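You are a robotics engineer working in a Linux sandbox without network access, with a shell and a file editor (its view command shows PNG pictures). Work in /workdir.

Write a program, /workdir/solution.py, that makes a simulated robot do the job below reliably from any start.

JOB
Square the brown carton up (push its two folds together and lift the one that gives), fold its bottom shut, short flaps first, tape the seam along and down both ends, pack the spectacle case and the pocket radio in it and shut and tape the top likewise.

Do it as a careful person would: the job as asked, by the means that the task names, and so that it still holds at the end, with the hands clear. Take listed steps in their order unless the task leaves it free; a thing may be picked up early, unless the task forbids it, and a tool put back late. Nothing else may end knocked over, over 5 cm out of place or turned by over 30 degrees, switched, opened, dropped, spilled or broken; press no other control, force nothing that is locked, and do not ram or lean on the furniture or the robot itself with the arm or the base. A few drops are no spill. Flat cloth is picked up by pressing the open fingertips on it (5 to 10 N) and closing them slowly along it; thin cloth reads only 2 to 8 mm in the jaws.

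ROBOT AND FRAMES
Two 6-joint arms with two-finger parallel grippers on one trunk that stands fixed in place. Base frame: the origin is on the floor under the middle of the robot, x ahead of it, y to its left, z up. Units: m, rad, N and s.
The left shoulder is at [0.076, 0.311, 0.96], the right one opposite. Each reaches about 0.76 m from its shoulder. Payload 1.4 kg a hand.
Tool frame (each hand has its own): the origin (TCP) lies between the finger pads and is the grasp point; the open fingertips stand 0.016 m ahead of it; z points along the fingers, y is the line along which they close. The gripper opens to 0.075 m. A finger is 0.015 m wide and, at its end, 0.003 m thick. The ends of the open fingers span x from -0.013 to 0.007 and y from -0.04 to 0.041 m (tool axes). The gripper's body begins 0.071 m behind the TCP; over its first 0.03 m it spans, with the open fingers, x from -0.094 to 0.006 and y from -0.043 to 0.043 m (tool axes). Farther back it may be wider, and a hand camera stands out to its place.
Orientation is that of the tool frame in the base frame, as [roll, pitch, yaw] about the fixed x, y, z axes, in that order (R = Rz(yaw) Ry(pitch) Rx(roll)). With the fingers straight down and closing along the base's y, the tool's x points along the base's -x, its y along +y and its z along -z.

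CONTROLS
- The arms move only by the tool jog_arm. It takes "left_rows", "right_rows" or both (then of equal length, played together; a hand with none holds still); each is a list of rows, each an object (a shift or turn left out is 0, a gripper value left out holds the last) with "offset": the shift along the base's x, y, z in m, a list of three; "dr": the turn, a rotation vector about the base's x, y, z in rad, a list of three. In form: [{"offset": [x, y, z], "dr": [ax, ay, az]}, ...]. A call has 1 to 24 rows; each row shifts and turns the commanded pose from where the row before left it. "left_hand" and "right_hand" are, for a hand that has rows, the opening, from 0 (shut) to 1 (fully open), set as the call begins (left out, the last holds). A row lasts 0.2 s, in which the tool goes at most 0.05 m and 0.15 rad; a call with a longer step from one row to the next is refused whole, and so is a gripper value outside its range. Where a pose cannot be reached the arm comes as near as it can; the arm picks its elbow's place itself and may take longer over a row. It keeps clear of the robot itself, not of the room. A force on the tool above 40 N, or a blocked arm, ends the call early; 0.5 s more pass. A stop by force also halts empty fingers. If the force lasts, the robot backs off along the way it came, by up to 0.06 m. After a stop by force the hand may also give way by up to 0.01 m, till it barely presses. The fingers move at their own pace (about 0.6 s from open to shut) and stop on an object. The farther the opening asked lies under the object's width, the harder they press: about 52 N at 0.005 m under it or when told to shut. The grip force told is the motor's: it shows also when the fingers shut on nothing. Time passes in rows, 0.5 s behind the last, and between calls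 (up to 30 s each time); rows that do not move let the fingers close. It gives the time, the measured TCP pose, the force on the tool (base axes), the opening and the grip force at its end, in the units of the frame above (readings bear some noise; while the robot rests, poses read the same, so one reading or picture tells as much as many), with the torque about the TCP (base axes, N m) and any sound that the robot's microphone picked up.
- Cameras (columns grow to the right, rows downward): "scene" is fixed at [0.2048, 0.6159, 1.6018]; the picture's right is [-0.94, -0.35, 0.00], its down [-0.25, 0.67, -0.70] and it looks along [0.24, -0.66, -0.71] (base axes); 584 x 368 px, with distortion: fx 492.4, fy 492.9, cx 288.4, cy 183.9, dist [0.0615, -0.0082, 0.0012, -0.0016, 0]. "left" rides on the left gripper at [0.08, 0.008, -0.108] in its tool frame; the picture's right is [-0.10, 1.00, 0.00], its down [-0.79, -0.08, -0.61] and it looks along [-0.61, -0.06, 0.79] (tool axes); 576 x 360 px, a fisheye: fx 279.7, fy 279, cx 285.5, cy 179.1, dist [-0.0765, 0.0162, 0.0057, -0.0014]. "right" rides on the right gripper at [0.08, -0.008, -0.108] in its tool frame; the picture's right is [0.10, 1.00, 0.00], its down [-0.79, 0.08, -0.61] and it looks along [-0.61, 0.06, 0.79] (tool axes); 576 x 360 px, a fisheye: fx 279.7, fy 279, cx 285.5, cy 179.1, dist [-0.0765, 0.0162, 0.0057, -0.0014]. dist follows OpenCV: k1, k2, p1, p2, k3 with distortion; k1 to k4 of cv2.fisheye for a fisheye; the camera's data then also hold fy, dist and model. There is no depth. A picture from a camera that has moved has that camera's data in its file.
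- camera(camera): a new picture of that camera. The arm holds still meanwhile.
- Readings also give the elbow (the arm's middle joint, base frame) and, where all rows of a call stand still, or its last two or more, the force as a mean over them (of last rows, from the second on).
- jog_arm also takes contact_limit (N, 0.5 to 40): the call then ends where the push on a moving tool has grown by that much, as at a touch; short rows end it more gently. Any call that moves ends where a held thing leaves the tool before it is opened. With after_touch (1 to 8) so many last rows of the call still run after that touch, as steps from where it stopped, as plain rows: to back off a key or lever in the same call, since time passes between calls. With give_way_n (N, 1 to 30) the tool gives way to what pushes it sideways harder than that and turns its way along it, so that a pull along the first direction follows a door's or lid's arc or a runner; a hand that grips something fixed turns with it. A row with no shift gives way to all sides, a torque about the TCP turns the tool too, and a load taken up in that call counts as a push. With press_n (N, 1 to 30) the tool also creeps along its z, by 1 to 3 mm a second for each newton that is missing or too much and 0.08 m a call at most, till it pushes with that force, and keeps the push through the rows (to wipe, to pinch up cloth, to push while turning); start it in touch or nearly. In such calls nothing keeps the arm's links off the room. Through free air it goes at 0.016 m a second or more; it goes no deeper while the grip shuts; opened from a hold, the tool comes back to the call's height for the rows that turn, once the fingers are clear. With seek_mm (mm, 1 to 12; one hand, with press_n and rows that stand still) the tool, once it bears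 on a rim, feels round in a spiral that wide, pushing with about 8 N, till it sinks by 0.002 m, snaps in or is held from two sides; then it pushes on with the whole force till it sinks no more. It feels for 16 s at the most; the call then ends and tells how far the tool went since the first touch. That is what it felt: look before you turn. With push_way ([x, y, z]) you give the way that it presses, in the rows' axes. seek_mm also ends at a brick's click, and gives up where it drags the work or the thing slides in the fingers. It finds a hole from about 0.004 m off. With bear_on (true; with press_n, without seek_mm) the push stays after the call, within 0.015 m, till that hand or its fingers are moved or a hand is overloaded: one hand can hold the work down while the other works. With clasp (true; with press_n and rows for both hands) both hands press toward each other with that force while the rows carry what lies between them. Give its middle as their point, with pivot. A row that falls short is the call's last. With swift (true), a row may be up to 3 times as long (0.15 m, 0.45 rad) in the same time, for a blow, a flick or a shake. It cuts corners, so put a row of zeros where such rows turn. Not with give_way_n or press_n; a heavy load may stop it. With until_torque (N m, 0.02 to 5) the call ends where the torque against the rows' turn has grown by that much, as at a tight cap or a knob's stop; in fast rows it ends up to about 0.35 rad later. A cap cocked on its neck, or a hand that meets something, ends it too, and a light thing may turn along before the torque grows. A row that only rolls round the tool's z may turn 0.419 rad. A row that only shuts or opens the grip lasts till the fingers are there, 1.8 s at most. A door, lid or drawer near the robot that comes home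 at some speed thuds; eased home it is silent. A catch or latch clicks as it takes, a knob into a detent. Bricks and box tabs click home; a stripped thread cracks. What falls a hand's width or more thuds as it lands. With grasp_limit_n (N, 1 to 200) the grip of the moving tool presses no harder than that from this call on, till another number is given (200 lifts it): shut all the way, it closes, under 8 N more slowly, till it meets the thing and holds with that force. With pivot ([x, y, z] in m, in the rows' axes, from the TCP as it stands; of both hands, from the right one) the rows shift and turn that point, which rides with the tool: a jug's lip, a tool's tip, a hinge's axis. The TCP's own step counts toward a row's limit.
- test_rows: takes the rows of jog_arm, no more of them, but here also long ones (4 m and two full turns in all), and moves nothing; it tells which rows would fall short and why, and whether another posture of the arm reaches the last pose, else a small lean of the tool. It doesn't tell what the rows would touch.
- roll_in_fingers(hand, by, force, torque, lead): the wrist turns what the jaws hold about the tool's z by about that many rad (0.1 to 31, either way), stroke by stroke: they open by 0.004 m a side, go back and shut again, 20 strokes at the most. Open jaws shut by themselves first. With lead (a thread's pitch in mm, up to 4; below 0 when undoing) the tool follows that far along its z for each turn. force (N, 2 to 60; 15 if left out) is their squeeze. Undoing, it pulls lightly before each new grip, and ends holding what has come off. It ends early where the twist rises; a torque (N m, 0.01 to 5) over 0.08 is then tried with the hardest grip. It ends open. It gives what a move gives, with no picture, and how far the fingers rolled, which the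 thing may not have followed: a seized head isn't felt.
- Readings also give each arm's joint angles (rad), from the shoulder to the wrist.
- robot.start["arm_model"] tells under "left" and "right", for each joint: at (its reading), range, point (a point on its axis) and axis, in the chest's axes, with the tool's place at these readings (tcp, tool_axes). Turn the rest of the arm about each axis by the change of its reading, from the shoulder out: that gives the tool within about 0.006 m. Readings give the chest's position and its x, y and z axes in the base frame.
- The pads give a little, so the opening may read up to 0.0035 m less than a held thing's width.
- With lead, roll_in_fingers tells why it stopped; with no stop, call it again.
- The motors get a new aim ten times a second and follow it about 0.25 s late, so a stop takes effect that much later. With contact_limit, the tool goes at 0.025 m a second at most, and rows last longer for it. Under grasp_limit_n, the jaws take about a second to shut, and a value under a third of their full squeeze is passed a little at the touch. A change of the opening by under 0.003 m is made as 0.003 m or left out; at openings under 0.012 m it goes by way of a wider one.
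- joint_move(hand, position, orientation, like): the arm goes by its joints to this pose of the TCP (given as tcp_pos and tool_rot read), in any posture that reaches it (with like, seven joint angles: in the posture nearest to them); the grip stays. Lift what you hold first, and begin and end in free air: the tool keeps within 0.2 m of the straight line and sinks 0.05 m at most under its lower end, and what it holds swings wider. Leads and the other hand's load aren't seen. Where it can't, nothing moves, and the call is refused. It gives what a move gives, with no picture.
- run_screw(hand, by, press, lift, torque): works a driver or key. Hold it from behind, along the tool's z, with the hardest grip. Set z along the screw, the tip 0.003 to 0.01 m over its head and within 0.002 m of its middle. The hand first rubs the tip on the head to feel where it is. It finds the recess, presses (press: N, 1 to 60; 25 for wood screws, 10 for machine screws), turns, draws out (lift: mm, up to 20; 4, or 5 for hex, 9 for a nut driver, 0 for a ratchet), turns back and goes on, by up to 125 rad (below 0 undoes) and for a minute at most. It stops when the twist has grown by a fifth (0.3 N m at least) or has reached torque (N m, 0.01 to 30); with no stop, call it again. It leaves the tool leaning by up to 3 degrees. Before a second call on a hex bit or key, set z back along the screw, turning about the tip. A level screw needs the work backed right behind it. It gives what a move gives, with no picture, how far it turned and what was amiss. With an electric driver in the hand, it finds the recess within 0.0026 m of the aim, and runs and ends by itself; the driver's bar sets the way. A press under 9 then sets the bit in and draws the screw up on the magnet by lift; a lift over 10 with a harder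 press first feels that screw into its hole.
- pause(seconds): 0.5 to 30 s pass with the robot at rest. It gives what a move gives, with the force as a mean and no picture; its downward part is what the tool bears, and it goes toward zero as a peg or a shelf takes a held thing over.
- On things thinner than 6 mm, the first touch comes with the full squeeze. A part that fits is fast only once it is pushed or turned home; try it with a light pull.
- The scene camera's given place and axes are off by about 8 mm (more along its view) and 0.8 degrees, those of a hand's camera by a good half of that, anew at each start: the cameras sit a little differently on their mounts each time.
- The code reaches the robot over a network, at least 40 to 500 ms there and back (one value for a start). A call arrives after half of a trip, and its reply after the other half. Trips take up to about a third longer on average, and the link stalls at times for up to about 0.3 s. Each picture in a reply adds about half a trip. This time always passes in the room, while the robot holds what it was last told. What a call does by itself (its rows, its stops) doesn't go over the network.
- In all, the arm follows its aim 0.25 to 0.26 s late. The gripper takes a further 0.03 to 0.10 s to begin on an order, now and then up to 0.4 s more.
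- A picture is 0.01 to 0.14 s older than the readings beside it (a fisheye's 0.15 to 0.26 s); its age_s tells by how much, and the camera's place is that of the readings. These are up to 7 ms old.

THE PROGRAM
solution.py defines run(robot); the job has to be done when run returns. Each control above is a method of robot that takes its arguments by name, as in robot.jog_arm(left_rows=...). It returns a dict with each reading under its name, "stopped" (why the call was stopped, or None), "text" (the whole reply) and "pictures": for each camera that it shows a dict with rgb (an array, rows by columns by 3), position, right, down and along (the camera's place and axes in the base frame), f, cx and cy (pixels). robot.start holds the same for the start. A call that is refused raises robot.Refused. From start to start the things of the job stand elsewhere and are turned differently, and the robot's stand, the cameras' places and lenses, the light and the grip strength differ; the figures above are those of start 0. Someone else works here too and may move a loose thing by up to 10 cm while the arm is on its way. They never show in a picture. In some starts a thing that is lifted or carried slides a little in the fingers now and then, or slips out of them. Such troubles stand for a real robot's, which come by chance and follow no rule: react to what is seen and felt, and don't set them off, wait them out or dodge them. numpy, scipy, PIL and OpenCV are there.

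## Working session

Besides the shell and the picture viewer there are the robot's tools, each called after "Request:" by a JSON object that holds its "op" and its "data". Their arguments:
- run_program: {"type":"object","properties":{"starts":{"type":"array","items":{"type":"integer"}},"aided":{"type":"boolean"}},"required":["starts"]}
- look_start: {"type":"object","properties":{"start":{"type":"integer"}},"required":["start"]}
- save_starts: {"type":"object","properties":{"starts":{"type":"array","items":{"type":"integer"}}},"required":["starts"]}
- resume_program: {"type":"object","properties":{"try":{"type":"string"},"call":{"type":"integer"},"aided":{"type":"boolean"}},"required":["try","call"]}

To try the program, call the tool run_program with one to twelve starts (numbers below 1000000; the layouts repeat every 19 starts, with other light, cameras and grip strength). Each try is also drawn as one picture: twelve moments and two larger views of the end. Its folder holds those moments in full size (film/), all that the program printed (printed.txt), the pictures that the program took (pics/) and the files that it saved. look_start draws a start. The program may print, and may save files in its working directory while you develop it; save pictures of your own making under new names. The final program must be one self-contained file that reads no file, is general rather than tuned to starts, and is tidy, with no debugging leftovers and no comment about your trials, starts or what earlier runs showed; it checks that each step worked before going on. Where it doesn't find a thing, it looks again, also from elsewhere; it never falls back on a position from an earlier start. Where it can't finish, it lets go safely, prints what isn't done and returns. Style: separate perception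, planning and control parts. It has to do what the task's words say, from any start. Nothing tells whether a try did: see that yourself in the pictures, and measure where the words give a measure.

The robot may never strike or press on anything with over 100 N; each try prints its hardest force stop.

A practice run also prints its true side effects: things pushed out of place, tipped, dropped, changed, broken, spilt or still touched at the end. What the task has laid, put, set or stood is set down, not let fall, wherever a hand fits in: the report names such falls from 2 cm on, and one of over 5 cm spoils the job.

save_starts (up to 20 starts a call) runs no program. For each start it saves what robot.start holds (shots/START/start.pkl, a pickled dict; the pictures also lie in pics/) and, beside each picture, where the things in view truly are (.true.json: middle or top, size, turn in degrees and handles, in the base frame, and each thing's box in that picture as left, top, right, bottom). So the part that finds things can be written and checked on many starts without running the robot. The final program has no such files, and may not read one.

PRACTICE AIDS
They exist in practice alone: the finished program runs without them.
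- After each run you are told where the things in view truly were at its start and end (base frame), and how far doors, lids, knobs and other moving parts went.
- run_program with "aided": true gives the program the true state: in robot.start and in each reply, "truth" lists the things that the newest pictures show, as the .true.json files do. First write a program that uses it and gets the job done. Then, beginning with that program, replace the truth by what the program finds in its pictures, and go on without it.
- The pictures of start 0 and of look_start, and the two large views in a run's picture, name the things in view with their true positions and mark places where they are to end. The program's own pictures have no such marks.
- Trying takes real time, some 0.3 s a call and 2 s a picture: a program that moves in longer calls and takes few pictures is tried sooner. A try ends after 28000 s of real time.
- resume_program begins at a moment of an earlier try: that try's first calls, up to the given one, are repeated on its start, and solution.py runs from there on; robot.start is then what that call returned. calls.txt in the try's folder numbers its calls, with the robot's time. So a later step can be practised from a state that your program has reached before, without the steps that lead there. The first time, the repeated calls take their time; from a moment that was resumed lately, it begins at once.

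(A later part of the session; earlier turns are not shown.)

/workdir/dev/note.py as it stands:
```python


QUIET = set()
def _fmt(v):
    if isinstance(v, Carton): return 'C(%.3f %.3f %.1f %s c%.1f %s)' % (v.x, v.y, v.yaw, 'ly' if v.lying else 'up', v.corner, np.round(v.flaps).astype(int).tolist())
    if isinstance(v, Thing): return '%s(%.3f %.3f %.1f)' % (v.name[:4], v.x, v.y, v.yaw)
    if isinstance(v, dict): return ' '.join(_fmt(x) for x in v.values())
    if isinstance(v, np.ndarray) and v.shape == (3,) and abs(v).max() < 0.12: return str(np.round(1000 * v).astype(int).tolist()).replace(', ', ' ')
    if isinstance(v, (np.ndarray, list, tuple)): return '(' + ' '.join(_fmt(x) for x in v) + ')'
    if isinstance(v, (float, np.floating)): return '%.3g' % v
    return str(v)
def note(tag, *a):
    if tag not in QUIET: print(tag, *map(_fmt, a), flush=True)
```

Request:
{"op": "run_program", "data": {"starts": [57,58,59,60,61,62,63,65], "aided": true}}

```text
start 57: the program ran to its end; ended at 1519 s after 824 calls; force stops 0; side effects: none; picture: runs/104_start57/film.png
truly, at the start (base frame, m): spectacle case middle [0.456, 0.22, 0.757], turned 0.0 degrees; brown carton inside top [0.486, -0.071, 0.813], turned -121.0 degrees; pocket radio middle [0.538, 0.217, 0.77], turned 86.0 degrees; brown carton right wall middle [0.425, -0.25, 0.739], turned to 2.0 degrees (shut 90.0, open 0.0); brown carton right bottom flap middle [0.357, -0.209, 0.739], turned to -0.0 degrees (shut 90.0, open 0.0); brown carton right top flap middle [0.494, -0.291, 0.739], turned to -0.0 degrees (shut 90.0, open 0.0); red tape gun middle [0.497, -0.593, 0.764], turned -3.0 degrees; brown carton back wall middle [0.443, -0.22, 0.746], turned to 178.0 degrees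 (shut 90.0, open 0.0); brown carton back bottom flap middle [0.371, -0.177, 0.746], turned to 0.0 degrees (shut 90.0, open 0.0); brown carton back top flap middle [0.515, -0.263, 0.746], turned to 0.0 degrees (shut 90.0, open 0.0); lost property tray middle [0.496, 0.218, 0.742], turned -2.0 degrees
truly, at the end (base frame, m): brown carton middle [0.562, -0.024, 0.782], turned -38.0 degrees; red tape gun middle [0.501, -0.599, 0.764], turned -3.0 degrees; brown carton back wall middle [0.467, -0.145, 0.782], turned to 89.8 degrees (shut 90.0, open 0.0); lost property tray middle [0.496, 0.218, 0.742], turned -2.0 degrees; brown carton back top flap middle [0.49, -0.115, 0.828], turned to 90.2 degrees (shut 90.0, open 0.0)
truly, parts that move: brown carton right wall turns from 90 (shut) to 0 (open) degrees: 2 at the start, 2 to 134.4 on the way, 90.2 at the end; brown carton right bottom flap turns from 90 (shut) to 0 (open) degrees: -0 at the start, -0 to 157.1 on the way, 89.7 at the end; brown carton right top flap turns from 90 (shut) to 0 (open) degrees: -0 at the start, -0 to 107.3 on the way, 90 at the end; brown carton back wall turns from 90 (shut) to 0 (open) degrees: 178 at the start, 45.6 to 178 on the way, 89.8 at the end; brown carton back bottom flap turns from 90 (shut) to 0 (open) degrees: 0 at the start, -9.2 to 90.4 on the way, 90 at the end; brown carton back top flap turns from 90 (shut) to 0 (open) degrees: 0 at the start, -0.9 to 90.3 on the way, 90.2 at the end; brown carton left bottom flap turns from 90 (shut) to 0 (open) degrees: 0 at the start, 0 to 160.2 on the way, 89.7 at the end; brown carton front bottom flap turns from 90 (shut) to 0 (open) degrees: 0 at the start, -1.7 to 90.5 on the way, 90 at the end
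#0 finding the    #6 survey True cart ERR -3 0 z0.741 y-0.8 c=2 tape ERR -8 -1 z0.764 y-0.5 t0  pock ERR 3 2 z0.770 y-0.9 t0  spec ERR 2 1 z0.757 y-0.8 t0  tray ERR 3 2 z0.742 y1.2 t0 
#6 making room #6 squaring the #66 standing it  #90 folding the  #204 laying the t   #208 look NO 0.00/70.7 0.00/70.7 tape(0.413 -0.608 -3.5) 
#234 taping the b load 0.702 [-6 1 6] (0.98 -0.765 -1.08)
  #297 STOP stopped in row 5 (right hand): the arm was blocked; the commanded pose is now the measured one []
#297 TROUBLE ['seal', 'tape', 'cut_tape', 'roll']
Trouble: stopped in row 5 (right hand): the arm was blocked; the commanded pose is now the measured one.
  #353 STOP None ['rightrow 2 (row 2: joint 4 at its end (1 is at the shoulder); short by 0.016 m and 0.035 rad)']
#354 TROUBLE ['seal', 'tape', 'sight_gun', 'go', 'travel']
Trouble: a pose was out of reach.
load 0.758 [-7 0 28] (-0.293 -0.568 -1.21)
taped TTTTTTTTTTT
taped TTTTTTTTTTT
#437 turning the  #483 standing it  #509 packing the  #542 packing the  #583 folding the  #718 taping the t load 0.61 [-17 -1 -1] (0.931 -0.445 -0.343)
taped TTTTTTTTTTT
#797 putting the  #822 putting the  #822 taking the h The carton is packed and taped.
end #824 t=1519 cpu=86

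start 58: the program ran to its end; ended at 1203 s after 759 calls; force stops 0; side effects: none; picture: runs/104_start58/film.png
truly, at the start (base frame, m): brown carton middle [0.514, -0.186, 0.737], turned -93.0 degrees; spectacle case middle [0.569, 0.103, 0.757], turned -68.0 degrees; brown carton inside top [0.475, -0.184, 0.813], turned -93.0 degrees; pocket radio middle [0.597, 0.026, 0.77], turned 18.0 degrees; brown carton left bottom flap middle [0.436, -0.146, 0.743], turned to 0.0 degrees (shut 90.0, open 0.0); brown carton front bottom flap middle [0.431, -0.181, 0.737], turned to 0.0 degrees (shut 90.0, open 0.0); brown carton back bottom flap middle [0.423, -0.331, 0.746], turned to 0.0 degrees (shut 90.0, open 0.0); brown carton left wall middle [0.516, -0.151, 0.743], turned to 2.0 degrees (shut 90.0, open 0.0); brown carton back wall middle [0.506, -0.335, 0.746], turned to 178.0 degrees (shut 90.0, open 0.0); brown carton left top flap middle [0.596, -0.155, 0.743], turned to 0.0 degrees (shut 90.0, open 0.0); brown carton front top flap middle [0.598, -0.19, 0.737], turned to 0.0 degrees (shut 90.0, open 0.0); brown carton back top flap middle [0.59, -0.34, 0.746], turned to 0.0 degrees (shut 90.0, open 0.0)
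truly, at the end (base frame, m): brown carton middle [0.511, -0.072, 0.782], turned -55.0 degrees; brown carton back top flap middle [0.416, -0.138, 0.828], turned to 90.3 degrees (shut 90.0, open 0.0); brown carton back wall middle [0.385, -0.16, 0.782], turned to 89.8 degrees (shut 90.0, open 0.0); brown carton left top flap middle [0.405, -0.055, 0.818], turned to 99.6 degrees (shut 90.0, open 0.0); brown carton right top flap middle [0.49, -0.176, 0.824], turned to 90.0 degrees (shut 90.0, open 0.0); brown carton front top flap middle [0.48, -0.094, 0.828], turned to 90.3 degrees (shut 90.0, open 0.0); brown carton left wall middle [0.384, -0.024, 0.782], turned to 90.2 degrees (shut 90.0, open 0.0); brown carton left bottom flap middle [0.406, -0.056, 0.74], turned to 89.7 degrees (shut 90.0, open 0.0); brown carton right wall middle [0.512, -0.208, 0.782], turned to 90.2 degrees (shut 90.0, open 0.0)
truly, parts that move: brown carton left bottom flap turns from 90 (shut) to 0 (open) degrees: 0 at the start, 0 to 157.3 on the way, 89.7 at the end; brown carton front bottom flap turns from 90 (shut) to 0 (open) degrees: 0 at the start, -1.7 to 90.4 on the way, 90 at the end; brown carton back bottom flap turns from 90 (shut) to 0 (open) degrees: 0 at the start, -9.6 to 90.4 on the way, 90 at the end; brown carton left wall turns from 90 (shut) to 0 (open) degrees: 2 at the start, 2 to 135 on the way, 90.2 at the end; brown carton back wall turns from 90 (shut) to 0 (open) degrees: 178 at the start, 45 to 178 on the way, 89.8 at the end; brown carton left top flap turns from 90 (shut) to 0 (open) degrees: 0 at the start, 0 to 164.4 on the way, 99.6 at the end; brown carton front top flap turns from 90 (shut) to 0 (open) degrees: 0 at the start, -7.5 to 90.3 on the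 way, 90.3 at the end; brown carton back top flap turns from 90 (shut) to 0 (open) degrees: 0 at the start, -0.9 to 90.3 on the way, 90.3 at the end
#0 finding the    #6 survey True cart ERR 5 -5 z0.742 y-0.4 t0 c=2 tape ERR 2 -7 z0.764 y0.4 t0  pock ERR 8 -2 z0.770 y-1.1 t0  spec ERR 9 -3 z0.757 y-0.3 t0  tray ERR 8 4 z0.742 y0.6 t0 
#6 making room #35 squaring the #92 standing it  #115 folding the  #229 laying the t #257 taping the b load 0.787 [-6 -2 2] (1.26 -0.339 -0.0682)
taped TTTTTTTTTTT
#338 turning the  #383 standing it  #407 packing the  #443 packing the  #475 folding the  #605 taping the t load 0.807 [-4 -3 4] (0.743 -1.26 0.138)
taped TTTTTTTTTTT
#685 putting the  #713 putting the  #757 taking the h The carton is packed and taped.
end #759 t=1203 cpu=77

start 59: the program ran to its end; ended at 1132 s after 753 calls; force stops 0; side effects: none; picture: runs/104_start59/film.png
truly, at the start (base frame, m): brown carton middle [0.555, -0.169, 0.737], turned -109.0 degrees; spectacle case middle [0.527, 0.088, 0.757], turned 18.0 degrees; brown carton inside top [0.518, -0.157, 0.813], turned -109.0 degrees; pocket radio middle [0.605, 0.111, 0.77], turned 104.0 degrees; brown carton back bottom flap middle [0.428, -0.284, 0.746], turned to 0.0 degrees (shut 90.0, open 0.0); brown carton right bottom flap middle [0.42, -0.319, 0.739], turned to -0.0 degrees (shut 90.0, open 0.0); brown carton front bottom flap middle [0.476, -0.142, 0.737], turned to 0.0 degrees (shut 90.0, open 0.0); brown carton back wall middle [0.507, -0.311, 0.746], turned to 178.0 degrees (shut 90.0, open 0.0); brown carton left bottom flap middle [0.491, -0.11, 0.743], turned to 0.0 degrees (shut 90.0, open 0.0); brown carton right wall middle [0.496, -0.345, 0.739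], turned to 2.0 degrees (shut 90.0, open 0.0); brown carton left wall middle [0.567, -0.136, 0.743], turned to 2.0 degrees (shut 90.0, open 0.0); brown carton back top flap middle [0.586, -0.338, 0.746], turned to 0.0 degrees (shut 90.0, open 0.0); brown carton right top flap middle [0.571, -0.37, 0.739], turned to -0.0 degrees (shut 90.0, open 0.0); brown carton front top flap middle [0.635, -0.196, 0.737], turned to 0.0 degrees (shut 90.0, open 0.0); brown carton left top flap middle [0.642, -0.162, 0.743], turned to 0.0 degrees (shut 90.0, open 0.0)
truly, at the end (base frame, m): brown carton middle [0.525, -0.06, 0.782], turned -56.0 degrees; spectacle case middle [0.503, -0.115, 0.76], turned 37.0 degrees; brown carton back top flap middle [0.429, -0.124, 0.828], turned to 90.3 degrees (shut 90.0, open 0.0); brown carton back wall middle [0.397, -0.146, 0.782], turned to 89.7 degrees (shut 90.0, open 0.0); brown carton right top flap middle [0.502, -0.164, 0.824], turned to 90.0 degrees (shut 90.0, open 0.0); brown carton left top flap middle [0.419, -0.042, 0.819], turned to 98.4 degrees (shut 90.0, open 0.0); brown carton front top flap middle [0.493, -0.082, 0.828], turned to 90.3 degrees (shut 90.0, open 0.0); brown carton right wall middle [0.523, -0.196, 0.782], turned to 90.3 degrees (shut 90.0, open 0.0); brown carton left wall middle [0.398, -0.011, 0.782], turned to 90.3 degrees (shut 90.0, open 0.0); brown carton left bottom flap middle [0.419, -0.042, 0.74], turned to 89.7 degrees (shut 90.0, open 0.0)
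truly, parts that move: brown carton back bottom flap turns from 90 (shut) to 0 (open) degrees: 0 at the start, -7.3 to 90.3 on the way, 90 at the end; brown carton right bottom flap turns from 90 (shut) to 0 (open) degrees: -0 at the start, -0.1 to 161.8 on the way, 89.7 at the end; brown carton front bottom flap turns from 90 (shut) to 0 (open) degrees: 0 at the start, -2.1 to 90.5 on the way, 90 at the end; brown carton back wall turns from 90 (shut) to 0 (open) degrees: 178 at the start, 45 to 178 on the way, 89.7 at the end; brown carton left bottom flap turns from 90 (shut) to 0 (open) degrees: 0 at the start, 0 to 159.5 on the way, 89.7 at the end; brown carton right wall turns from 90 (shut) to 0 (open) degrees: 2 at the start, 2 to 135 on the way, 90.3 at the end; brown carton left wall turns from 90 (shut) to 0 (open) degrees: 2 at the start, 2 to 135 on the way, 90.3 at the end; brown carton back top flap turns from 90 (shut) to 0 (open) degrees: 0 at the start, -0.5 to 90.3 on the way, 90.3 at the end
#0 finding the    #6 survey True cart ERR 12 -2 z0.741 y-0.5 c=2 tape ERR 11 -3 z0.764 y-0.5 t0  pock ERR 18 0 z0.770 y0.1 t0  spec ERR 15 0 z0.757 y0.2 t0  tray ERR 17 5 z0.742 y0.7 t0 
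#6 making room #34 squaring the #94 standing it  #117 folding the  #231 laying the t #257 taping the b load 0.689 [-9 -1 4] (0.725 -0.314 -0.292)
taped TTTTTTTTTTT
#338 turning the  #387 standing it  #411 packing the  #447 packing the  #478 folding the  #608 taping the t load 0.862 [-5 -4 4] (0.655 -0.811 -0.546)
taped TTTTTTTTTTT
#686 putting the  #711 putting the  #751 taking the h The carton is packed and taped.
end #753 t=1132 cpu=82

start 60: the program ran to its end; ended at 1203 s after 782 calls; force stops 0; side effects: none; picture: runs/104_start60/film.png
truly, at the start (base frame, m): brown carton middle [0.481, -0.267, 0.737], turned -79.0 degrees; spectacle case middle [0.421, 0.017, 0.757], turned -173.0 degrees; brown carton inside top [0.442, -0.275, 0.813], turned -79.0 degrees; pocket radio middle [0.339, 0.009, 0.77], turned -87.0 degrees; brown carton front bottom flap middle [0.399, -0.284, 0.737], turned to 0.0 degrees (shut 90.0, open 0.0); brown carton left bottom flap middle [0.395, -0.248, 0.743], turned to 0.0 degrees (shut 90.0, open 0.0); brown carton back bottom flap middle [0.428, -0.43, 0.746], turned to 0.0 degrees (shut 90.0, open 0.0); brown carton right bottom flap middle [0.439, -0.464, 0.739], turned to -0.0 degrees (shut 90.0, open 0.0); brown carton left wall middle [0.474, -0.233, 0.743], turned to 2.0 degrees (shut 90.0, open 0.0); brown carton back wall middle [0.51, -0.414, 0.746], turned to 178.0 degrees (shut 90.0, open 0.0); brown carton left top flap middle [0.552, -0.217, 0.743], turned to 0.0 degrees (shut 90.0, open 0.0); brown carton front top flap middle [0.563, -0.25, 0.737], turned to 0.0 degrees (shut 90.0, open 0.0); brown carton back top flap middle [0.593, -0.397, 0.746], turned to 0.0 degrees (shut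 90.0, open 0.0); lost property tray middle [0.381, 0.013, 0.742], turned -175.0 degrees
truly, at the end (base frame, m): brown carton middle [0.57, -0.185, 0.782], turned -70.0 degrees; brown carton back top flap middle [0.461, -0.225, 0.828], turned to 90.2 degrees (shut 90.0, open 0.0); brown carton back wall middle [0.425, -0.238, 0.782], turned to 89.7 degrees (shut 90.0, open 0.0); brown carton right top flap middle [0.523, -0.281, 0.824], turned to 90.0 degrees (shut 90.0, open 0.0); brown carton left top flap middle [0.472, -0.142, 0.818], turned to 98.7 degrees (shut 90.0, open 0.0); brown carton front top flap middle [0.534, -0.199, 0.828], turned to 90.3 degrees (shut 90.0, open 0.0); brown carton right wall middle [0.536, -0.317, 0.782], turned to 90.3 degrees (shut 90.0, open 0.0); brown carton back bottom flap middle [0.461, -0.225, 0.737], turned to 90.0 degrees (shut 90.0, open 0.0); brown carton left wall middle [0.459, -0.107, 0.782], turned to 90.3 degrees (shut 90.0, open 0.0); lost property tray middle [0.395, 0.02, 0.742], turned -175.0 degrees
truly, parts that move: brown carton front bottom flap turns from 90 (shut) to 0 (open) degrees: 0 at the start, -1.5 to 90 on the way, 90 at the end; brown carton left bottom flap turns from 90 (shut) to 0 (open) degrees: 0 at the start, 0 to 161 on the way, 89.7 at the end; brown carton back bottom flap turns from 90 (shut) to 0 (open) degrees: 0 at the start, -9 to 90.5 on the way, 90 at the end; brown carton right bottom flap turns from 90 (shut) to 0 (open) degrees: -0 at the start, -0.1 to 157.9 on the way, 89.7 at the end; brown carton left wall turns from 90 (shut) to 0 (open) degrees: 2 at the start, 2 to 135 on the way, 90.3 at the end; brown carton back wall turns from 90 (shut) to 0 (open) degrees: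 178 at the start, 45 to 178 on the way, 89.7 at the end; brown carton left top flap turns from 90 (shut) to 0 (open) degrees: 0 at the start, 0 to 163.2 on the way, 98.7 at the end; brown carton front top flap turns from 90 (shut) to 0 (open) degrees: 0 at the start, -7.1 to 90.3 on the way, 90.3 at the end
#0 finding the    #6 survey True cart ERR 5 -5 z0.742 y-0.4 t0 c=2 tape ERR -0 -6 z0.764 y-0.1 t0  pock ERR 11 2 z0.770 y-0.2 t0  spec ERR 10 0 z0.757 y-1.0 t0  tray ERR 17 8 z0.742 y-1.4 t0 
#6 making room #37 squaring the #96 standing it  #120 folding the  #234 laying the t #260 taping the b load 0.323 [20 -2 2] (-0.562 -0.694 -1.42)
load 0.373 [7 -3 9] (-0.456 2.78 -1.57)
load 0.832 [-4 -3 27] (-1.32 4.28 -0.914)
taped TTTTTTTTTTT
taped TTTTTTTTTTT
#355 turning the  #400 standing it  #425 packing the  #456 packing the    #463 look NO 0.95/14.2 0.93/15.6,0.57/15.6 pock(0.339 0.177 96.7) ERR 16 11 z0.770 y-1.3 t0 
#498 folding the  #627 taping the t load 0.8 [-10 -3 0] (0.731 0.163 -0.478)
taped TTTTTTTTTTT
taped TTTTTTTTTTT
#709 putting the  #733 putting the  #780 taking the h The carton is packed and taped.
end #782 t=1203 cpu=82

start 61: the program ran to its end; ended at 1398 s after 769 calls; force stops 0; side effects: none; picture: runs/104_start61/film.png
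truly, at the start (base frame, m): brown carton middle [0.548, -0.174, 0.737], turned -100.0 degrees; spectacle case middle [0.584, 0.072, 0.757], turned 96.0 degrees; brown carton inside top [0.509, -0.167, 0.813], turned -100.0 degrees; pocket radio middle [0.579, 0.154, 0.77], turned -178.0 degrees; brown carton right bottom flap middle [0.436, -0.342, 0.739], turned to -0.0 degrees (shut 90.0, open 0.0); brown carton back bottom flap middle [0.439, -0.307, 0.746], turned to 0.0 degrees (shut 90.0, open 0.0); brown carton back wall middle [0.521, -0.322, 0.746], turned to 178.0 degrees (shut 90.0, open 0.0); red tape gun middle [0.574, -0.558, 0.764], turned 29.0 degrees
truly, at the end (base frame, m): brown carton middle [0.584, -0.094, 0.782], turned -71.0 degrees; red tape gun middle [0.576, -0.561, 0.764], turned 29.0 degrees; brown carton back wall middle [0.442, -0.151, 0.782], turned to 92.6 degrees (shut 90.0, open 0.0)
truly, parts that move: brown carton right bottom flap turns from 90 (shut) to 0 (open) degrees: -0 at the start, -0 to 159.1 on the way, 89.7 at the end; brown carton back bottom flap turns from 90 (shut) to 0 (open) degrees: 0 at the start, -10.1 to 90.5 on the way, 90 at the end; brown carton back wall turns from 90 (shut) to 0 (open) degrees: 178 at the start, 45 to 178 on the way, 92.6 at the end; brown carton left bottom flap turns from 90 (shut) to 0 (open) degrees: 0 at the start, 0 to 160.7 on the way, 89.7 at the end; brown carton front bottom flap turns from 90 (shut) to 0 (open) degrees: 0 at the start, -1.9 to 90.5 on the way, 90 at the end; brown carton left wall turns from 90 (shut) to 0 (open) degrees: 2 at the start, 2 to 135 on the way, 87.4 at the end; brown carton back top flap turns from 90 (shut) to 0 (open) degrees: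 0 at the start, -1.4 to 90.3 on the way, 90.2 at the end; brown carton left top flap turns from 90 (shut) to 0 (open) degrees: 0 at the start, 0 to 162.9 on the way, 98.7 at the end
#0 finding the    #6 survey True cart ERR -5 -2 z0.742 y-1.0 t0 c=2 tape ERR -9 -1 z0.764 y-0.4 t0  pock ERR 1 -1 z0.770 y-1.0 t0  spec ERR -1 -2 z0.757 y-1.8 t0  tray ERR -1 -0 z0.742 y0.2 t0 
#6 making room #33 squaring the #91 standing it  #115 folding the  #229 laying the t #255 taping the b load 0.716 [-4 -4 0] (1.54 -1.23 0.587)
taped TTTTTTTTTTT
#335 turning the  #383 standing it  #408 packing the  #441 packing the  #473 folding the  #602 taping the t   #613 STOP stopped in row 4 (right hand): the held thing left the tool; the commanded pose is now the measured one []
#613 TROUBLE ['seal', 'take']
Trouble: stopped in row 4 (right hand): the held thing left the tool; the commanded pose is now the measured one.
load 0.725 [-10 -3 -2] (0.786 -0.793 0.496)
taped TTTTTTTTTTT
taped TTTTTTTTTTT
#702 putting the  #728 putting the  #767 taking the h The carton is packed and taped.
end #769 t=1397 cpu=83

start 62: the program ran to its end; ended at 1241 s after 702 calls; force stops 0; side effects: none; picture: runs/104_start62/film.png
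truly, at the start (base frame, m): brown carton middle [0.502, 0.021, 0.737], turned -77.0 degrees; spectacle case middle [0.554, 0.228, 0.757], turned 80.0 degrees; brown carton inside top [0.464, 0.012, 0.813], turned -77.0 degrees; pocket radio middle [0.571, 0.308, 0.77], turned 166.0 degrees; brown carton front bottom flap middle [0.42, 0.002, 0.737], turned to 0.0 degrees (shut 90.0, open 0.0); brown carton left bottom flap middle [0.416, 0.037, 0.743], turned to 0.0 degrees (shut 90.0, open 0.0); brown carton back bottom flap middle [0.454, -0.144, 0.746], turned to 0.0 degrees (shut 90.0, open 0.0); brown carton right bottom flap middle [0.466, -0.178, 0.739], turned to -0.0 degrees (shut 90.0, open 0.0); brown carton left wall middle [0.494, 0.055, 0.743], turned to 2.0 degrees (shut 90.0, open 0.0); brown carton back wall middle [0.536, -0.126, 0.746], turned to 178.0 degrees (shut 90.0, open 0.0); brown carton right wall middle [0.544, -0.16, 0.739], turned to 2.0 degrees (shut 90.0, open 0.0); brown carton left top flap middle [0.572, 0.073, 0.743], turned to 0.0 degrees (shut 90.0, open 0.0); brown carton front top flap middle [0.584, 0.039, 0.737], turned to 0.0 degrees (shut 90.0, open 0.0); brown carton back top flap middle [0.617, -0.107, 0.746], turned to 0.0 degrees (shut 90.0, open 0.0)
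truly, at the end (base frame, m): brown carton middle [0.544, -0.023, 0.782], turned -36.0 degrees; brown carton left top flap middle [0.439, -0.041, 0.818], turned to 98.6 degrees (shut 90.0, open 0.0); brown carton left wall middle [0.408, -0.018, 0.782], turned to 90.3 degrees (shut 90.0, open 0.0); brown carton back top flap middle [0.475, -0.115, 0.828], turned to 90.2 degrees (shut 90.0, open 0.0); brown carton back wall middle [0.453, -0.146, 0.782], turned to 89.7 degrees (shut 90.0, open 0.0); brown carton front top flap middle [0.522, -0.053, 0.828], turned to 90.1 degrees (shut 90.0, open 0.0); brown carton right top flap middle [0.558, -0.128, 0.824], turned to 89.9 degrees (shut 90.0, open 0.0); brown carton right wall middle [0.589, -0.151, 0.782], turned to 90.3 degrees (shut 90.0, open 0.0)
truly, parts that move: brown carton front bottom flap turns from 90 (shut) to 0 (open) degrees: 0 at the start, -1.7 to 90.5 on the way, 90 at the end; brown carton left bottom flap turns from 90 (shut) to 0 (open) degrees: 0 at the start, 0 to 160.9 on the way, 89.7 at the end; brown carton back bottom flap turns from 90 (shut) to 0 (open) degrees: 0 at the start, -8.8 to 90.4 on the way, 90 at the end; brown carton right bottom flap turns from 90 (shut) to 0 (open) degrees: -0 at the start, -0.1 to 159.3 on the way, 89.7 at the end; brown carton left wall turns from 90 (shut) to 0 (open) degrees: 2 at the start, 2 to 135 on the way, 90.3 at the end; brown carton back wall turns from 90 (shut) to 0 (open) degrees: 178 at the start, 45 to 178 on the way, 89.7 at the end; brown carton right wall turns from 90 (shut) to 0 (open) degrees: 2 at the start, 2 to 135 on the way, 90.3 at the end; brown carton left top flap turns from 90 (shut) to 0 (open) degrees: 0 at the start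, 0 to 163 on the way, 98.6 at the end
#0 finding the    #6 survey True cart ERR 5 -0 z0.741 y-0.2 c=2 tape ERR 5 -5 z0.764 y0.3 t0  pock ERR 7 6 z0.770 y1.1 t0  spec ERR 7 5 z0.757 y0.4 t0  tray ERR 1 5 z0.742 y-0.9 t0 
#6 making room #6 squaring the #68 standing it  #92 folding the  #206 laying the t #231 taping the b load 0.675 [-11 -1 4] (0.45 -0.48 -1.11)
taped TTTTTTTTTTT
taped TTTTTTTTTTT
#336 turning the  #381 standing it  #406 packing the  #437 packing the  #467 folding the  #596 taping the t load 0.772 [-6 -3 0] (0.608 -1.15 -0.244)
taped TTTTTTTTTTT
#674 putting the  #700 putting the  #700 taking the h The carton is packed and taped.
end #702 t=1241 cpu=79

start 63: the program ran to its end; ended at 1039 s after 673 calls; force stops 0; side effects: none; picture: runs/104_start63/film.png
truly, at the start (base frame, m): brown carton middle [0.465, -0.201, 0.737], turned -82.0 degrees; spectacle case middle [0.49, 0.11, 0.757], turned 99.0 degrees; brown carton inside top [0.425, -0.206, 0.813], turned -82.0 degrees; pocket radio middle [0.48, 0.191, 0.77], turned -175.0 degrees; brown carton left bottom flap middle [0.381, -0.177, 0.743], turned to 0.0 degrees (shut 90.0, open 0.0); brown carton front bottom flap middle [0.382, -0.212, 0.737], turned to 0.0 degrees (shut 90.0, open 0.0); brown carton left wall middle [0.46, -0.166, 0.743], turned to 2.0 degrees (shut 90.0, open 0.0); brown carton back bottom flap middle [0.401, -0.361, 0.746], turned to 0.0 degrees (shut 90.0, open 0.0); brown carton back wall middle [0.484, -0.35, 0.746], turned to 178.0 degrees (shut 90.0, open 0.0); brown carton left top flap middle [0.539, -0.156, 0.743], turned to 0.0 degrees (shut 90.0, open 0.0); brown carton front top flap middle [0.548, -0.19, 0.737], turned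 to 0.0 degrees (shut 90.0, open 0.0); brown carton back top flap middle [0.567, -0.339, 0.746], turned to 0.0 degrees (shut 90.0, open 0.0); lost property tray middle [0.485, 0.15, 0.742], turned 97.0 degrees
truly, at the end (base frame, m): brown carton middle [0.548, -0.022, 0.782], turned -35.0 degrees; brown carton back top flap middle [0.481, -0.117, 0.828], turned to 90.3 degrees (shut 90.0, open 0.0); brown carton back wall middle [0.46, -0.148, 0.782], turned to 89.7 degrees (shut 90.0, open 0.0); brown carton left top flap middle [0.443, -0.043, 0.818], turned to 99.1 degrees (shut 90.0, open 0.0); brown carton left wall middle [0.412, -0.022, 0.782], turned to 90.3 degrees (shut 90.0, open 0.0); brown carton right top flap middle [0.565, -0.127, 0.824], turned to 90.0 degrees (shut 90.0, open 0.0); brown carton front top flap middle [0.526, -0.054, 0.828], turned to 90.3 degrees (shut 90.0, open 0.0); lost property tray middle [0.486, 0.149, 0.742], turned 97.0 degrees
truly, parts that move: brown carton left bottom flap turns from 90 (shut) to 0 (open) degrees: 0 at the start, 0 to 160.3 on the way, 89.7 at the end; brown carton front bottom flap turns from 90 (shut) to 0 (open) degrees: 0 at the start, -1.7 to 90.5 on the way, 90 at the end; brown carton left wall turns from 90 (shut) to 0 (open) degrees: 2 at the start, 2 to 135 on the way, 90.3 at the end; brown carton back bottom flap turns from 90 (shut) to 0 (open) degrees: 0 at the start, -9.6 to 90.4 on the way, 90 at the end; brown carton back wall turns from 90 (shut) to 0 (open) degrees: 178 at the start, 45 to 178 on the way, 89.7 at the end; brown carton left top flap turns from 90 (shut) to 0 (open) degrees: 0 at the start, 0 to 163.6 on the way, 99.1 at the end; brown carton front top flap turns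 from 90 (shut) to 0 (open) degrees: 0 at the start, -8 to 90.3 on the way, 90.3 at the end; brown carton back top flap turns from 90 (shut) to 0 (open) degrees: 0 at the start, -0.7 to 90.3 on the way, 90.3 at the end
#0 finding the    #6 survey True cart ERR 4 -2 z0.742 y-0.1 t0 c=2 tape ERR 7 -3 z0.764 y1.4 t0  pock ERR 3 4 z0.770 y-0.6 t0  spec ERR 3 1 z0.757 y-0.5 t0  tray ERR 3 3 z0.742 y1.5 t0 
#6 making room #6 squaring the #63 standing it  #87 folding the  #199 laying the t #225 taping the b load 0.751 [-4 -1 -1] (0.993 -0.868 -0.575)
taped TTTTTTTTTTT
#306 turning the  #351 standing it  #375 packing the  #406 packing the  #437 folding the  #568 taping the t load 0.688 [-5 -3 -2] (1.21 -0.797 1.08)
taped TTTTTTTTTTT
#646 putting the  #671 putting the  #671 taking the h The carton is packed and taped.
end #673 t=1039 cpu=73

start 65: the program ran to its end; ended at 620 s after 338 calls; force stops 0; side effects: none; picture: runs/104_start65/film.png
truly, at the start (base frame, m): brown carton middle [0.479, 0.015, 0.737], turned -93.0 degrees; spectacle case middle [0.58, 0.296, 0.757], turned -105.0 degrees; brown carton inside top [0.44, 0.017, 0.813], turned -93.0 degrees; pocket radio middle [0.556, 0.218, 0.77], turned -19.0 degrees; red tape gun middle [0.519, -0.489, 0.764], turned -15.0 degrees; brown carton right bottom flap middle [0.391, -0.166, 0.739], turned to -0.0 degrees (shut 90.0, open 0.0); brown carton back bottom flap middle [0.389, -0.131, 0.746], turned to 0.0 degrees (shut 90.0, open 0.0); brown carton right wall middle [0.471, -0.17, 0.739], turned to 2.0 degrees (shut 90.0, open 0.0); brown carton back wall middle [0.473, -0.135, 0.746], turned to 178.0 degrees (shut 90.0, open 0.0); brown carton back top flap middle [0.556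, -0.138, 0.746], turned to 0.0 degrees (shut 90.0, open 0.0)
truly, at the end (base frame, m): brown carton middle [0.437, -0.184, 0.856], turned -26.0 degrees; spectacle case middle [0.58, 0.296, 0.757], turned -105.0 degrees; brown carton inside top [0.471, -0.115, 0.896], turned -26.0 degrees; pocket radio middle [0.556, 0.218, 0.77], turned -19.0 degrees; brown carton front bottom flap middle [0.454, -0.15, 0.902], turned to 90.4 degrees (shut 90.0, open 0.0); brown carton back bottom flap middle [0.493, -0.083, 0.902], turned to 90.4 degrees (shut 90.0, open 0.0); brown carton left bottom flap middle [0.406, -0.086, 0.893], turned to 97.7 degrees (shut 90.0, open 0.0); brown carton right bottom flap middle [0.541, -0.147, 0.896], turned to 93.5 degrees (shut 90.0, open 0.0); brown carton back wall middle [0.51, -0.049, 0.856], turned to 92.5 degrees (shut 90.0, open 0.0); brown carton left wall middle [0.373, -0.068, 0.856], turned to 87.5 degrees (shut 90.0, open 0.0); brown carton right wall middle [0.574, -0.165, 0.856], turned to 87.5 degrees (shut 90.0, open 0.0); brown carton front top flap middle [0.438, -0.184, 0.773], turned to 0.7 degrees (shut 90.0, open 0.0); brown carton left top flap middle [0.373, -0.068, 0.777], turned to -0.0 degrees (shut 90.0, open 0.0); red tape gun middle [0.476, -0.431, 0.764], turned 50.0 degrees; lost property tray middle [0.568, 0.258, 0.742], turned -107.0 degrees; carton leaflet middle [0.827, -0.14, 0.868], turned -90.0 degrees
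truly, parts that move: brown carton right bottom flap turns from 90 (shut) to 0 (open) degrees: -0 at the start, -0.1 to 154.4 on the way, 93.5 at the end; brown carton back bottom flap turns from 90 (shut) to 0 (open) degrees: 0 at the start, -8.5 to 90.4 on the way, 90.4 at the end; brown carton right wall turns from 90 (shut) to 0 (open) degrees: 2 at the start, 2 to 135 on the way, 87.5 at the end; brown carton back wall turns from 90 (shut) to 0 (open) degrees: 178 at the start, 45 to 178 on the way, 92.5 at the end; brown carton back top flap turns from 90 (shut) to 0 (open) degrees: 0 at the start, -1 to 1.2 on the way, 0 at the end; brown carton left bottom flap turns from 90 (shut) to 0 (open) degrees: 0 at the start, 0 to 161.8 on the way, 97.7 at the end; brown carton front bottom flap turns from 90 (shut) to 0 (open) degrees: 0 at the start, -2.2 to 90.5 on the way, 90.4 at the end; brown carton left wall turns from 90 (shut) to 0 (open) degrees: 2 at the start, 2 to 135 on the way, 87.5 at the end
#0 finding the    #6 survey True cart ERR -2 6 z0.741 y0.6 c=2 tape ERR 3 3 z0.764 y0.9 t0  pock ERR -3 10 z0.770 y0.6 t0  spec ERR -3 11 z0.757 y0.2 t0  tray ERR -3 9 z0.742 y2.2 t0 
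#6 making room #6 squaring the #67 standing it  #91 folding the  #207 laying the t #232 taping the b load 0.489 [-9 -1 2] (0.152 -1.25 -1.74)
load 0.487 [-8 0 2] (-0.874 -0.0191 -2.01)
load 0.595 [-9 -2 2] (1.92 0.168 -1.24)
taped TTTTTTTTTTT
taped TTTTTTTTTTT
#324 turning the  #324 TROUBLE ['turn_over', 'move_carton', 'shift', 'clasp', 'approach', 'go', 'travel']
Trouble: the right hand finds no way to [ 0.61 -0.18  0.84].
#331 TROUBLE ['turn_over', 'move_carton', 'shift', 'clasp', 'approach', 'go', 'travel']
Trouble: the right hand finds no way to [ 0.61 -0.18  0.84].
#338 TROUBLE ['turn_over', 'move_carton', 'shift', 'clasp', 'approach', 'go', 'travel']
end #338 t=618 cpu=45
```

View /workdir/runs/104_start65/film.png

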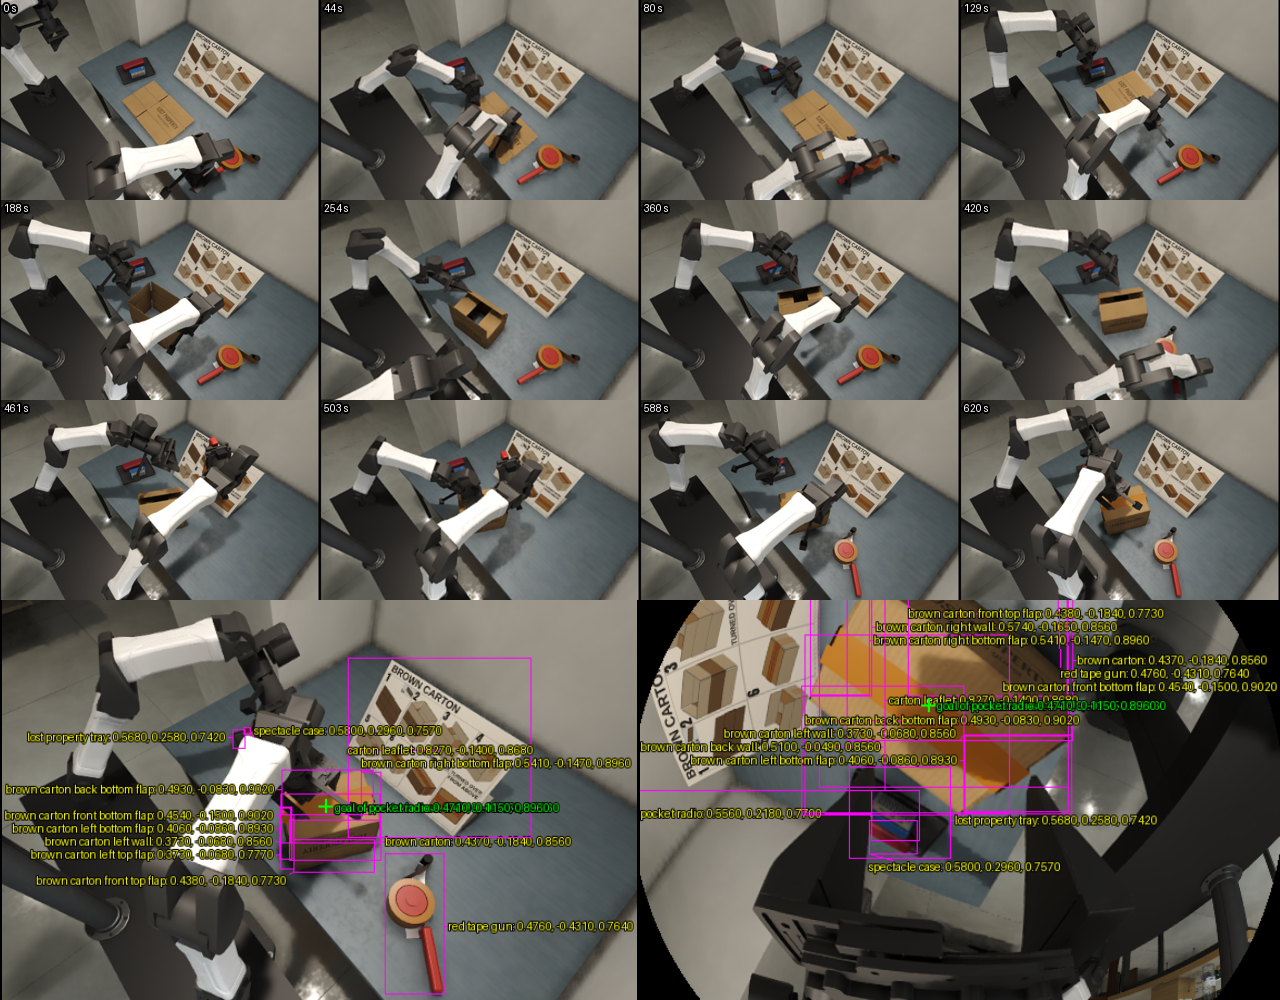

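```bash
cd /workdir; sed -n '/laying the tape/,$p' runs/104_start65/detail.txt | cut -c1-190 | grep -v '^roll' | head -50; cat dev/off.py
```

```text
STEP laying the tape gun ready
#207 t=386 laying the tape gun ready
  #211 look ok 0.87/5.3 tape(0.445 -0.490 -14.2) ERR 3 -3 z0.764 y0.8 t0 
  #216 look ok 0.76/5.1 0.76/5.1 tape(0.446 -0.489 -14.1) ERR 4 -2 z0.764 y0.9 t0 
gap 0.0218
place parking_place 0.871 (0.445 -0.491 49.2) -2.43
  #232 look ok 0.87/4.9 tape(0.445 -0.491 50.0) ERR 1 1 z0.764 y1.0 t0 
STEP taping the bottom
#232 t=423 taping the bottom
place taping_place 0.791 (0.465 -0.108 -30.9) 0.779
  #238 look ok 0.79/5.0 tape(0.444 -0.493 50.3) ERR 1 -1 z0.764 y1.3 t0 
gap 0.0218
  #262 look ok 0.74/4.9 0.74/4.9 C(0.460 -0.111 -30.0 up c87.0 [99, 94, 50, 51]) ERR -4 4 z0.856 y0.1 t90 c=87 b:98/94/52/52 t:-0/-0/1/-1
pressing [-4 0 0]
steadying 0.778 (0.00502 0.0107 -60 55.6 59.1)
  #318 look ok 0.76/4.5,0.77/4.5 0.77/4.5,0.77/4.5 C(0.473 -0.113 -25.3 up c87.9 [90, 89, 92, 66]) ERR -1 3 z0.856 y0.7 t90 c=88 b:98/94/90/90 t:-0/-/1/0
  #324 look ok 0.93/4.4 C(0.472 -0.113 -25.4 up c87.7 [90, 89, 83, 82]) ERR -2 3 z0.856 y0.4 t90 c=88 b:98/94/90/90 t:-0/-/1/-
STEP turning the carton over
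#324 t=598 turning the carton over
place tipping_place 0.998 (0.429 -0.12 -78) 0.126
attitude left 2.03 (-2.32 4.46 -46.6) 1
attitude right -0.241 (-0.0015 1.54 -52.9) 3.8
#324 TROUBLE ['turn_over', 'move_carton', 'shift', 'clasp', 'approach', 'go', 'travel']
  #331 look ok 0.92/4.4 C(0.471 -0.114 -25.5 up c87.8 [90, 89, 84, 83]) ERR -2 3 z0.856 y0.3 t90 c=88 b:98/94/90/90 t:-0/-/1/-
place tipping_place 0.998 (0.429 -0.12 -78) 0.128
attitude left 2 (-2.87 6.36 -43.5) 1.01
attitude right -0.203 (0.00452 2.4 -48.4) 3.45
#331 TROUBLE ['turn_over', 'move_carton', 'shift', 'clasp', 'approach', 'go', 'travel']
  #338 look ok 0.93/4.4 C(0.472 -0.114 -25.4 up c87.7 [90, 89, 82, 83]) ERR -2 3 z0.856 y0.3 t90 c=88 b:98/94/90/90 t:-0/-/1/-
place tipping_place 0.998 (0.429 -0.12 -78) 0.127
attitude left 2 (-1.81 4.53 -46.3) 1.04
attitude right -0.242 (0.133 1.69 -53.1) 3.79
#338 TROUBLE ['turn_over', 'move_carton', 'shift', 'clasp', 'approach', 'go', 'travel']
# offline: all src + hook helpers
import sys,glob,pickle,json,time
OFFLINE=1
for f in sorted(glob.glob('/workdir/dev/src/*.py'))+['/workdir/dev/note.py','/workdir/dev/hook.py']: exec(compile(open(f).read(),f,'exec'))
def looks(r): return pickle.load(open(glob.glob(f'/workdir/runs/{r}*/looks.pkl')[0],'rb'))
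def state(r,c): return thaw(pickle.load(open(glob.glob(f'/workdir/runs/{r}*/state_{c}.pkl')[0],'rb')))
from PIL import Image
def views_of(r, look):
    """rebuild the View objects of a logged look"""
    d = glob.glob(f'/workdir/runs/{r}*/')[0]; files = sorted(glob.glob(d + 'pics/*.png'), key=lambda f: int(os.path.basename(f).split('_')[0]))
    calls = [l.split() for l in open(d + 'calls.txt') if l.strip().endswith('camera')]; calls = [int(c[0]) for c in calls]
    files = [f for f in files if int(os.path.basename(f).split('_')[0]) > 0]
    of = dict(zip(calls[::-1], files[::-1])); cal = thaw(look['cal']); out = []
    for raw in look['views']:
        f = of[raw['call']] if raw['call'] else d + 'pics/000_%s.png' % raw['name']
        assert raw['name'] in f, (f, raw['name'], raw['call'])
        pic = dict(raw['lens'], rgb=np.array(Image.open(f).convert('RGB'))); J = {h: read_joints(raw['reading'], h) for h in HANDS}
        v = View(raw['name'], pic, J.get(raw['name']), np.vstack([ARMS[h].spheres(J[h], raw['shapes'][h]) for h in HANDS]), raw['tint']); v.raw = raw; v.file = f
        out.append(cal.correct(v))
    return out, cal
def cal_pose(cal, reading, hand):
    o, s = cal.offsets(hand); t, a = ARMS[hand].pose(read_joints(reading, hand) + o); return t + s, a
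def draw(view, things, scale=2, screens=(), reach=4):
    I = cv2.resize(view.lens['rgb'][..., ::-1], None, fx=scale, fy=scale, interpolation=cv2.INTER_CUBIC)
    for th, col in zip(things, ((255, 255, 0), (255, 0, 255), (0, 255, 255))):
        B = th.parts(); m = edge_marks(B)
        for p in view.project(mark_points(B, *m[:2])):
            if abs(p).max() < 2000: cv2.circle(I, tuple(np.round(scale * (p + .5) - .5).astype(int)), 0, col)
    if things and reach:
        for p in match_outline(view, things[0], edge_marks(core_of(things[0])), list(screens), reach).pixels: cv2.circle(I, tuple(np.round(scale * (p + .5) - .5).astype(int)), 1, (0, 255, 0))
    return I
```

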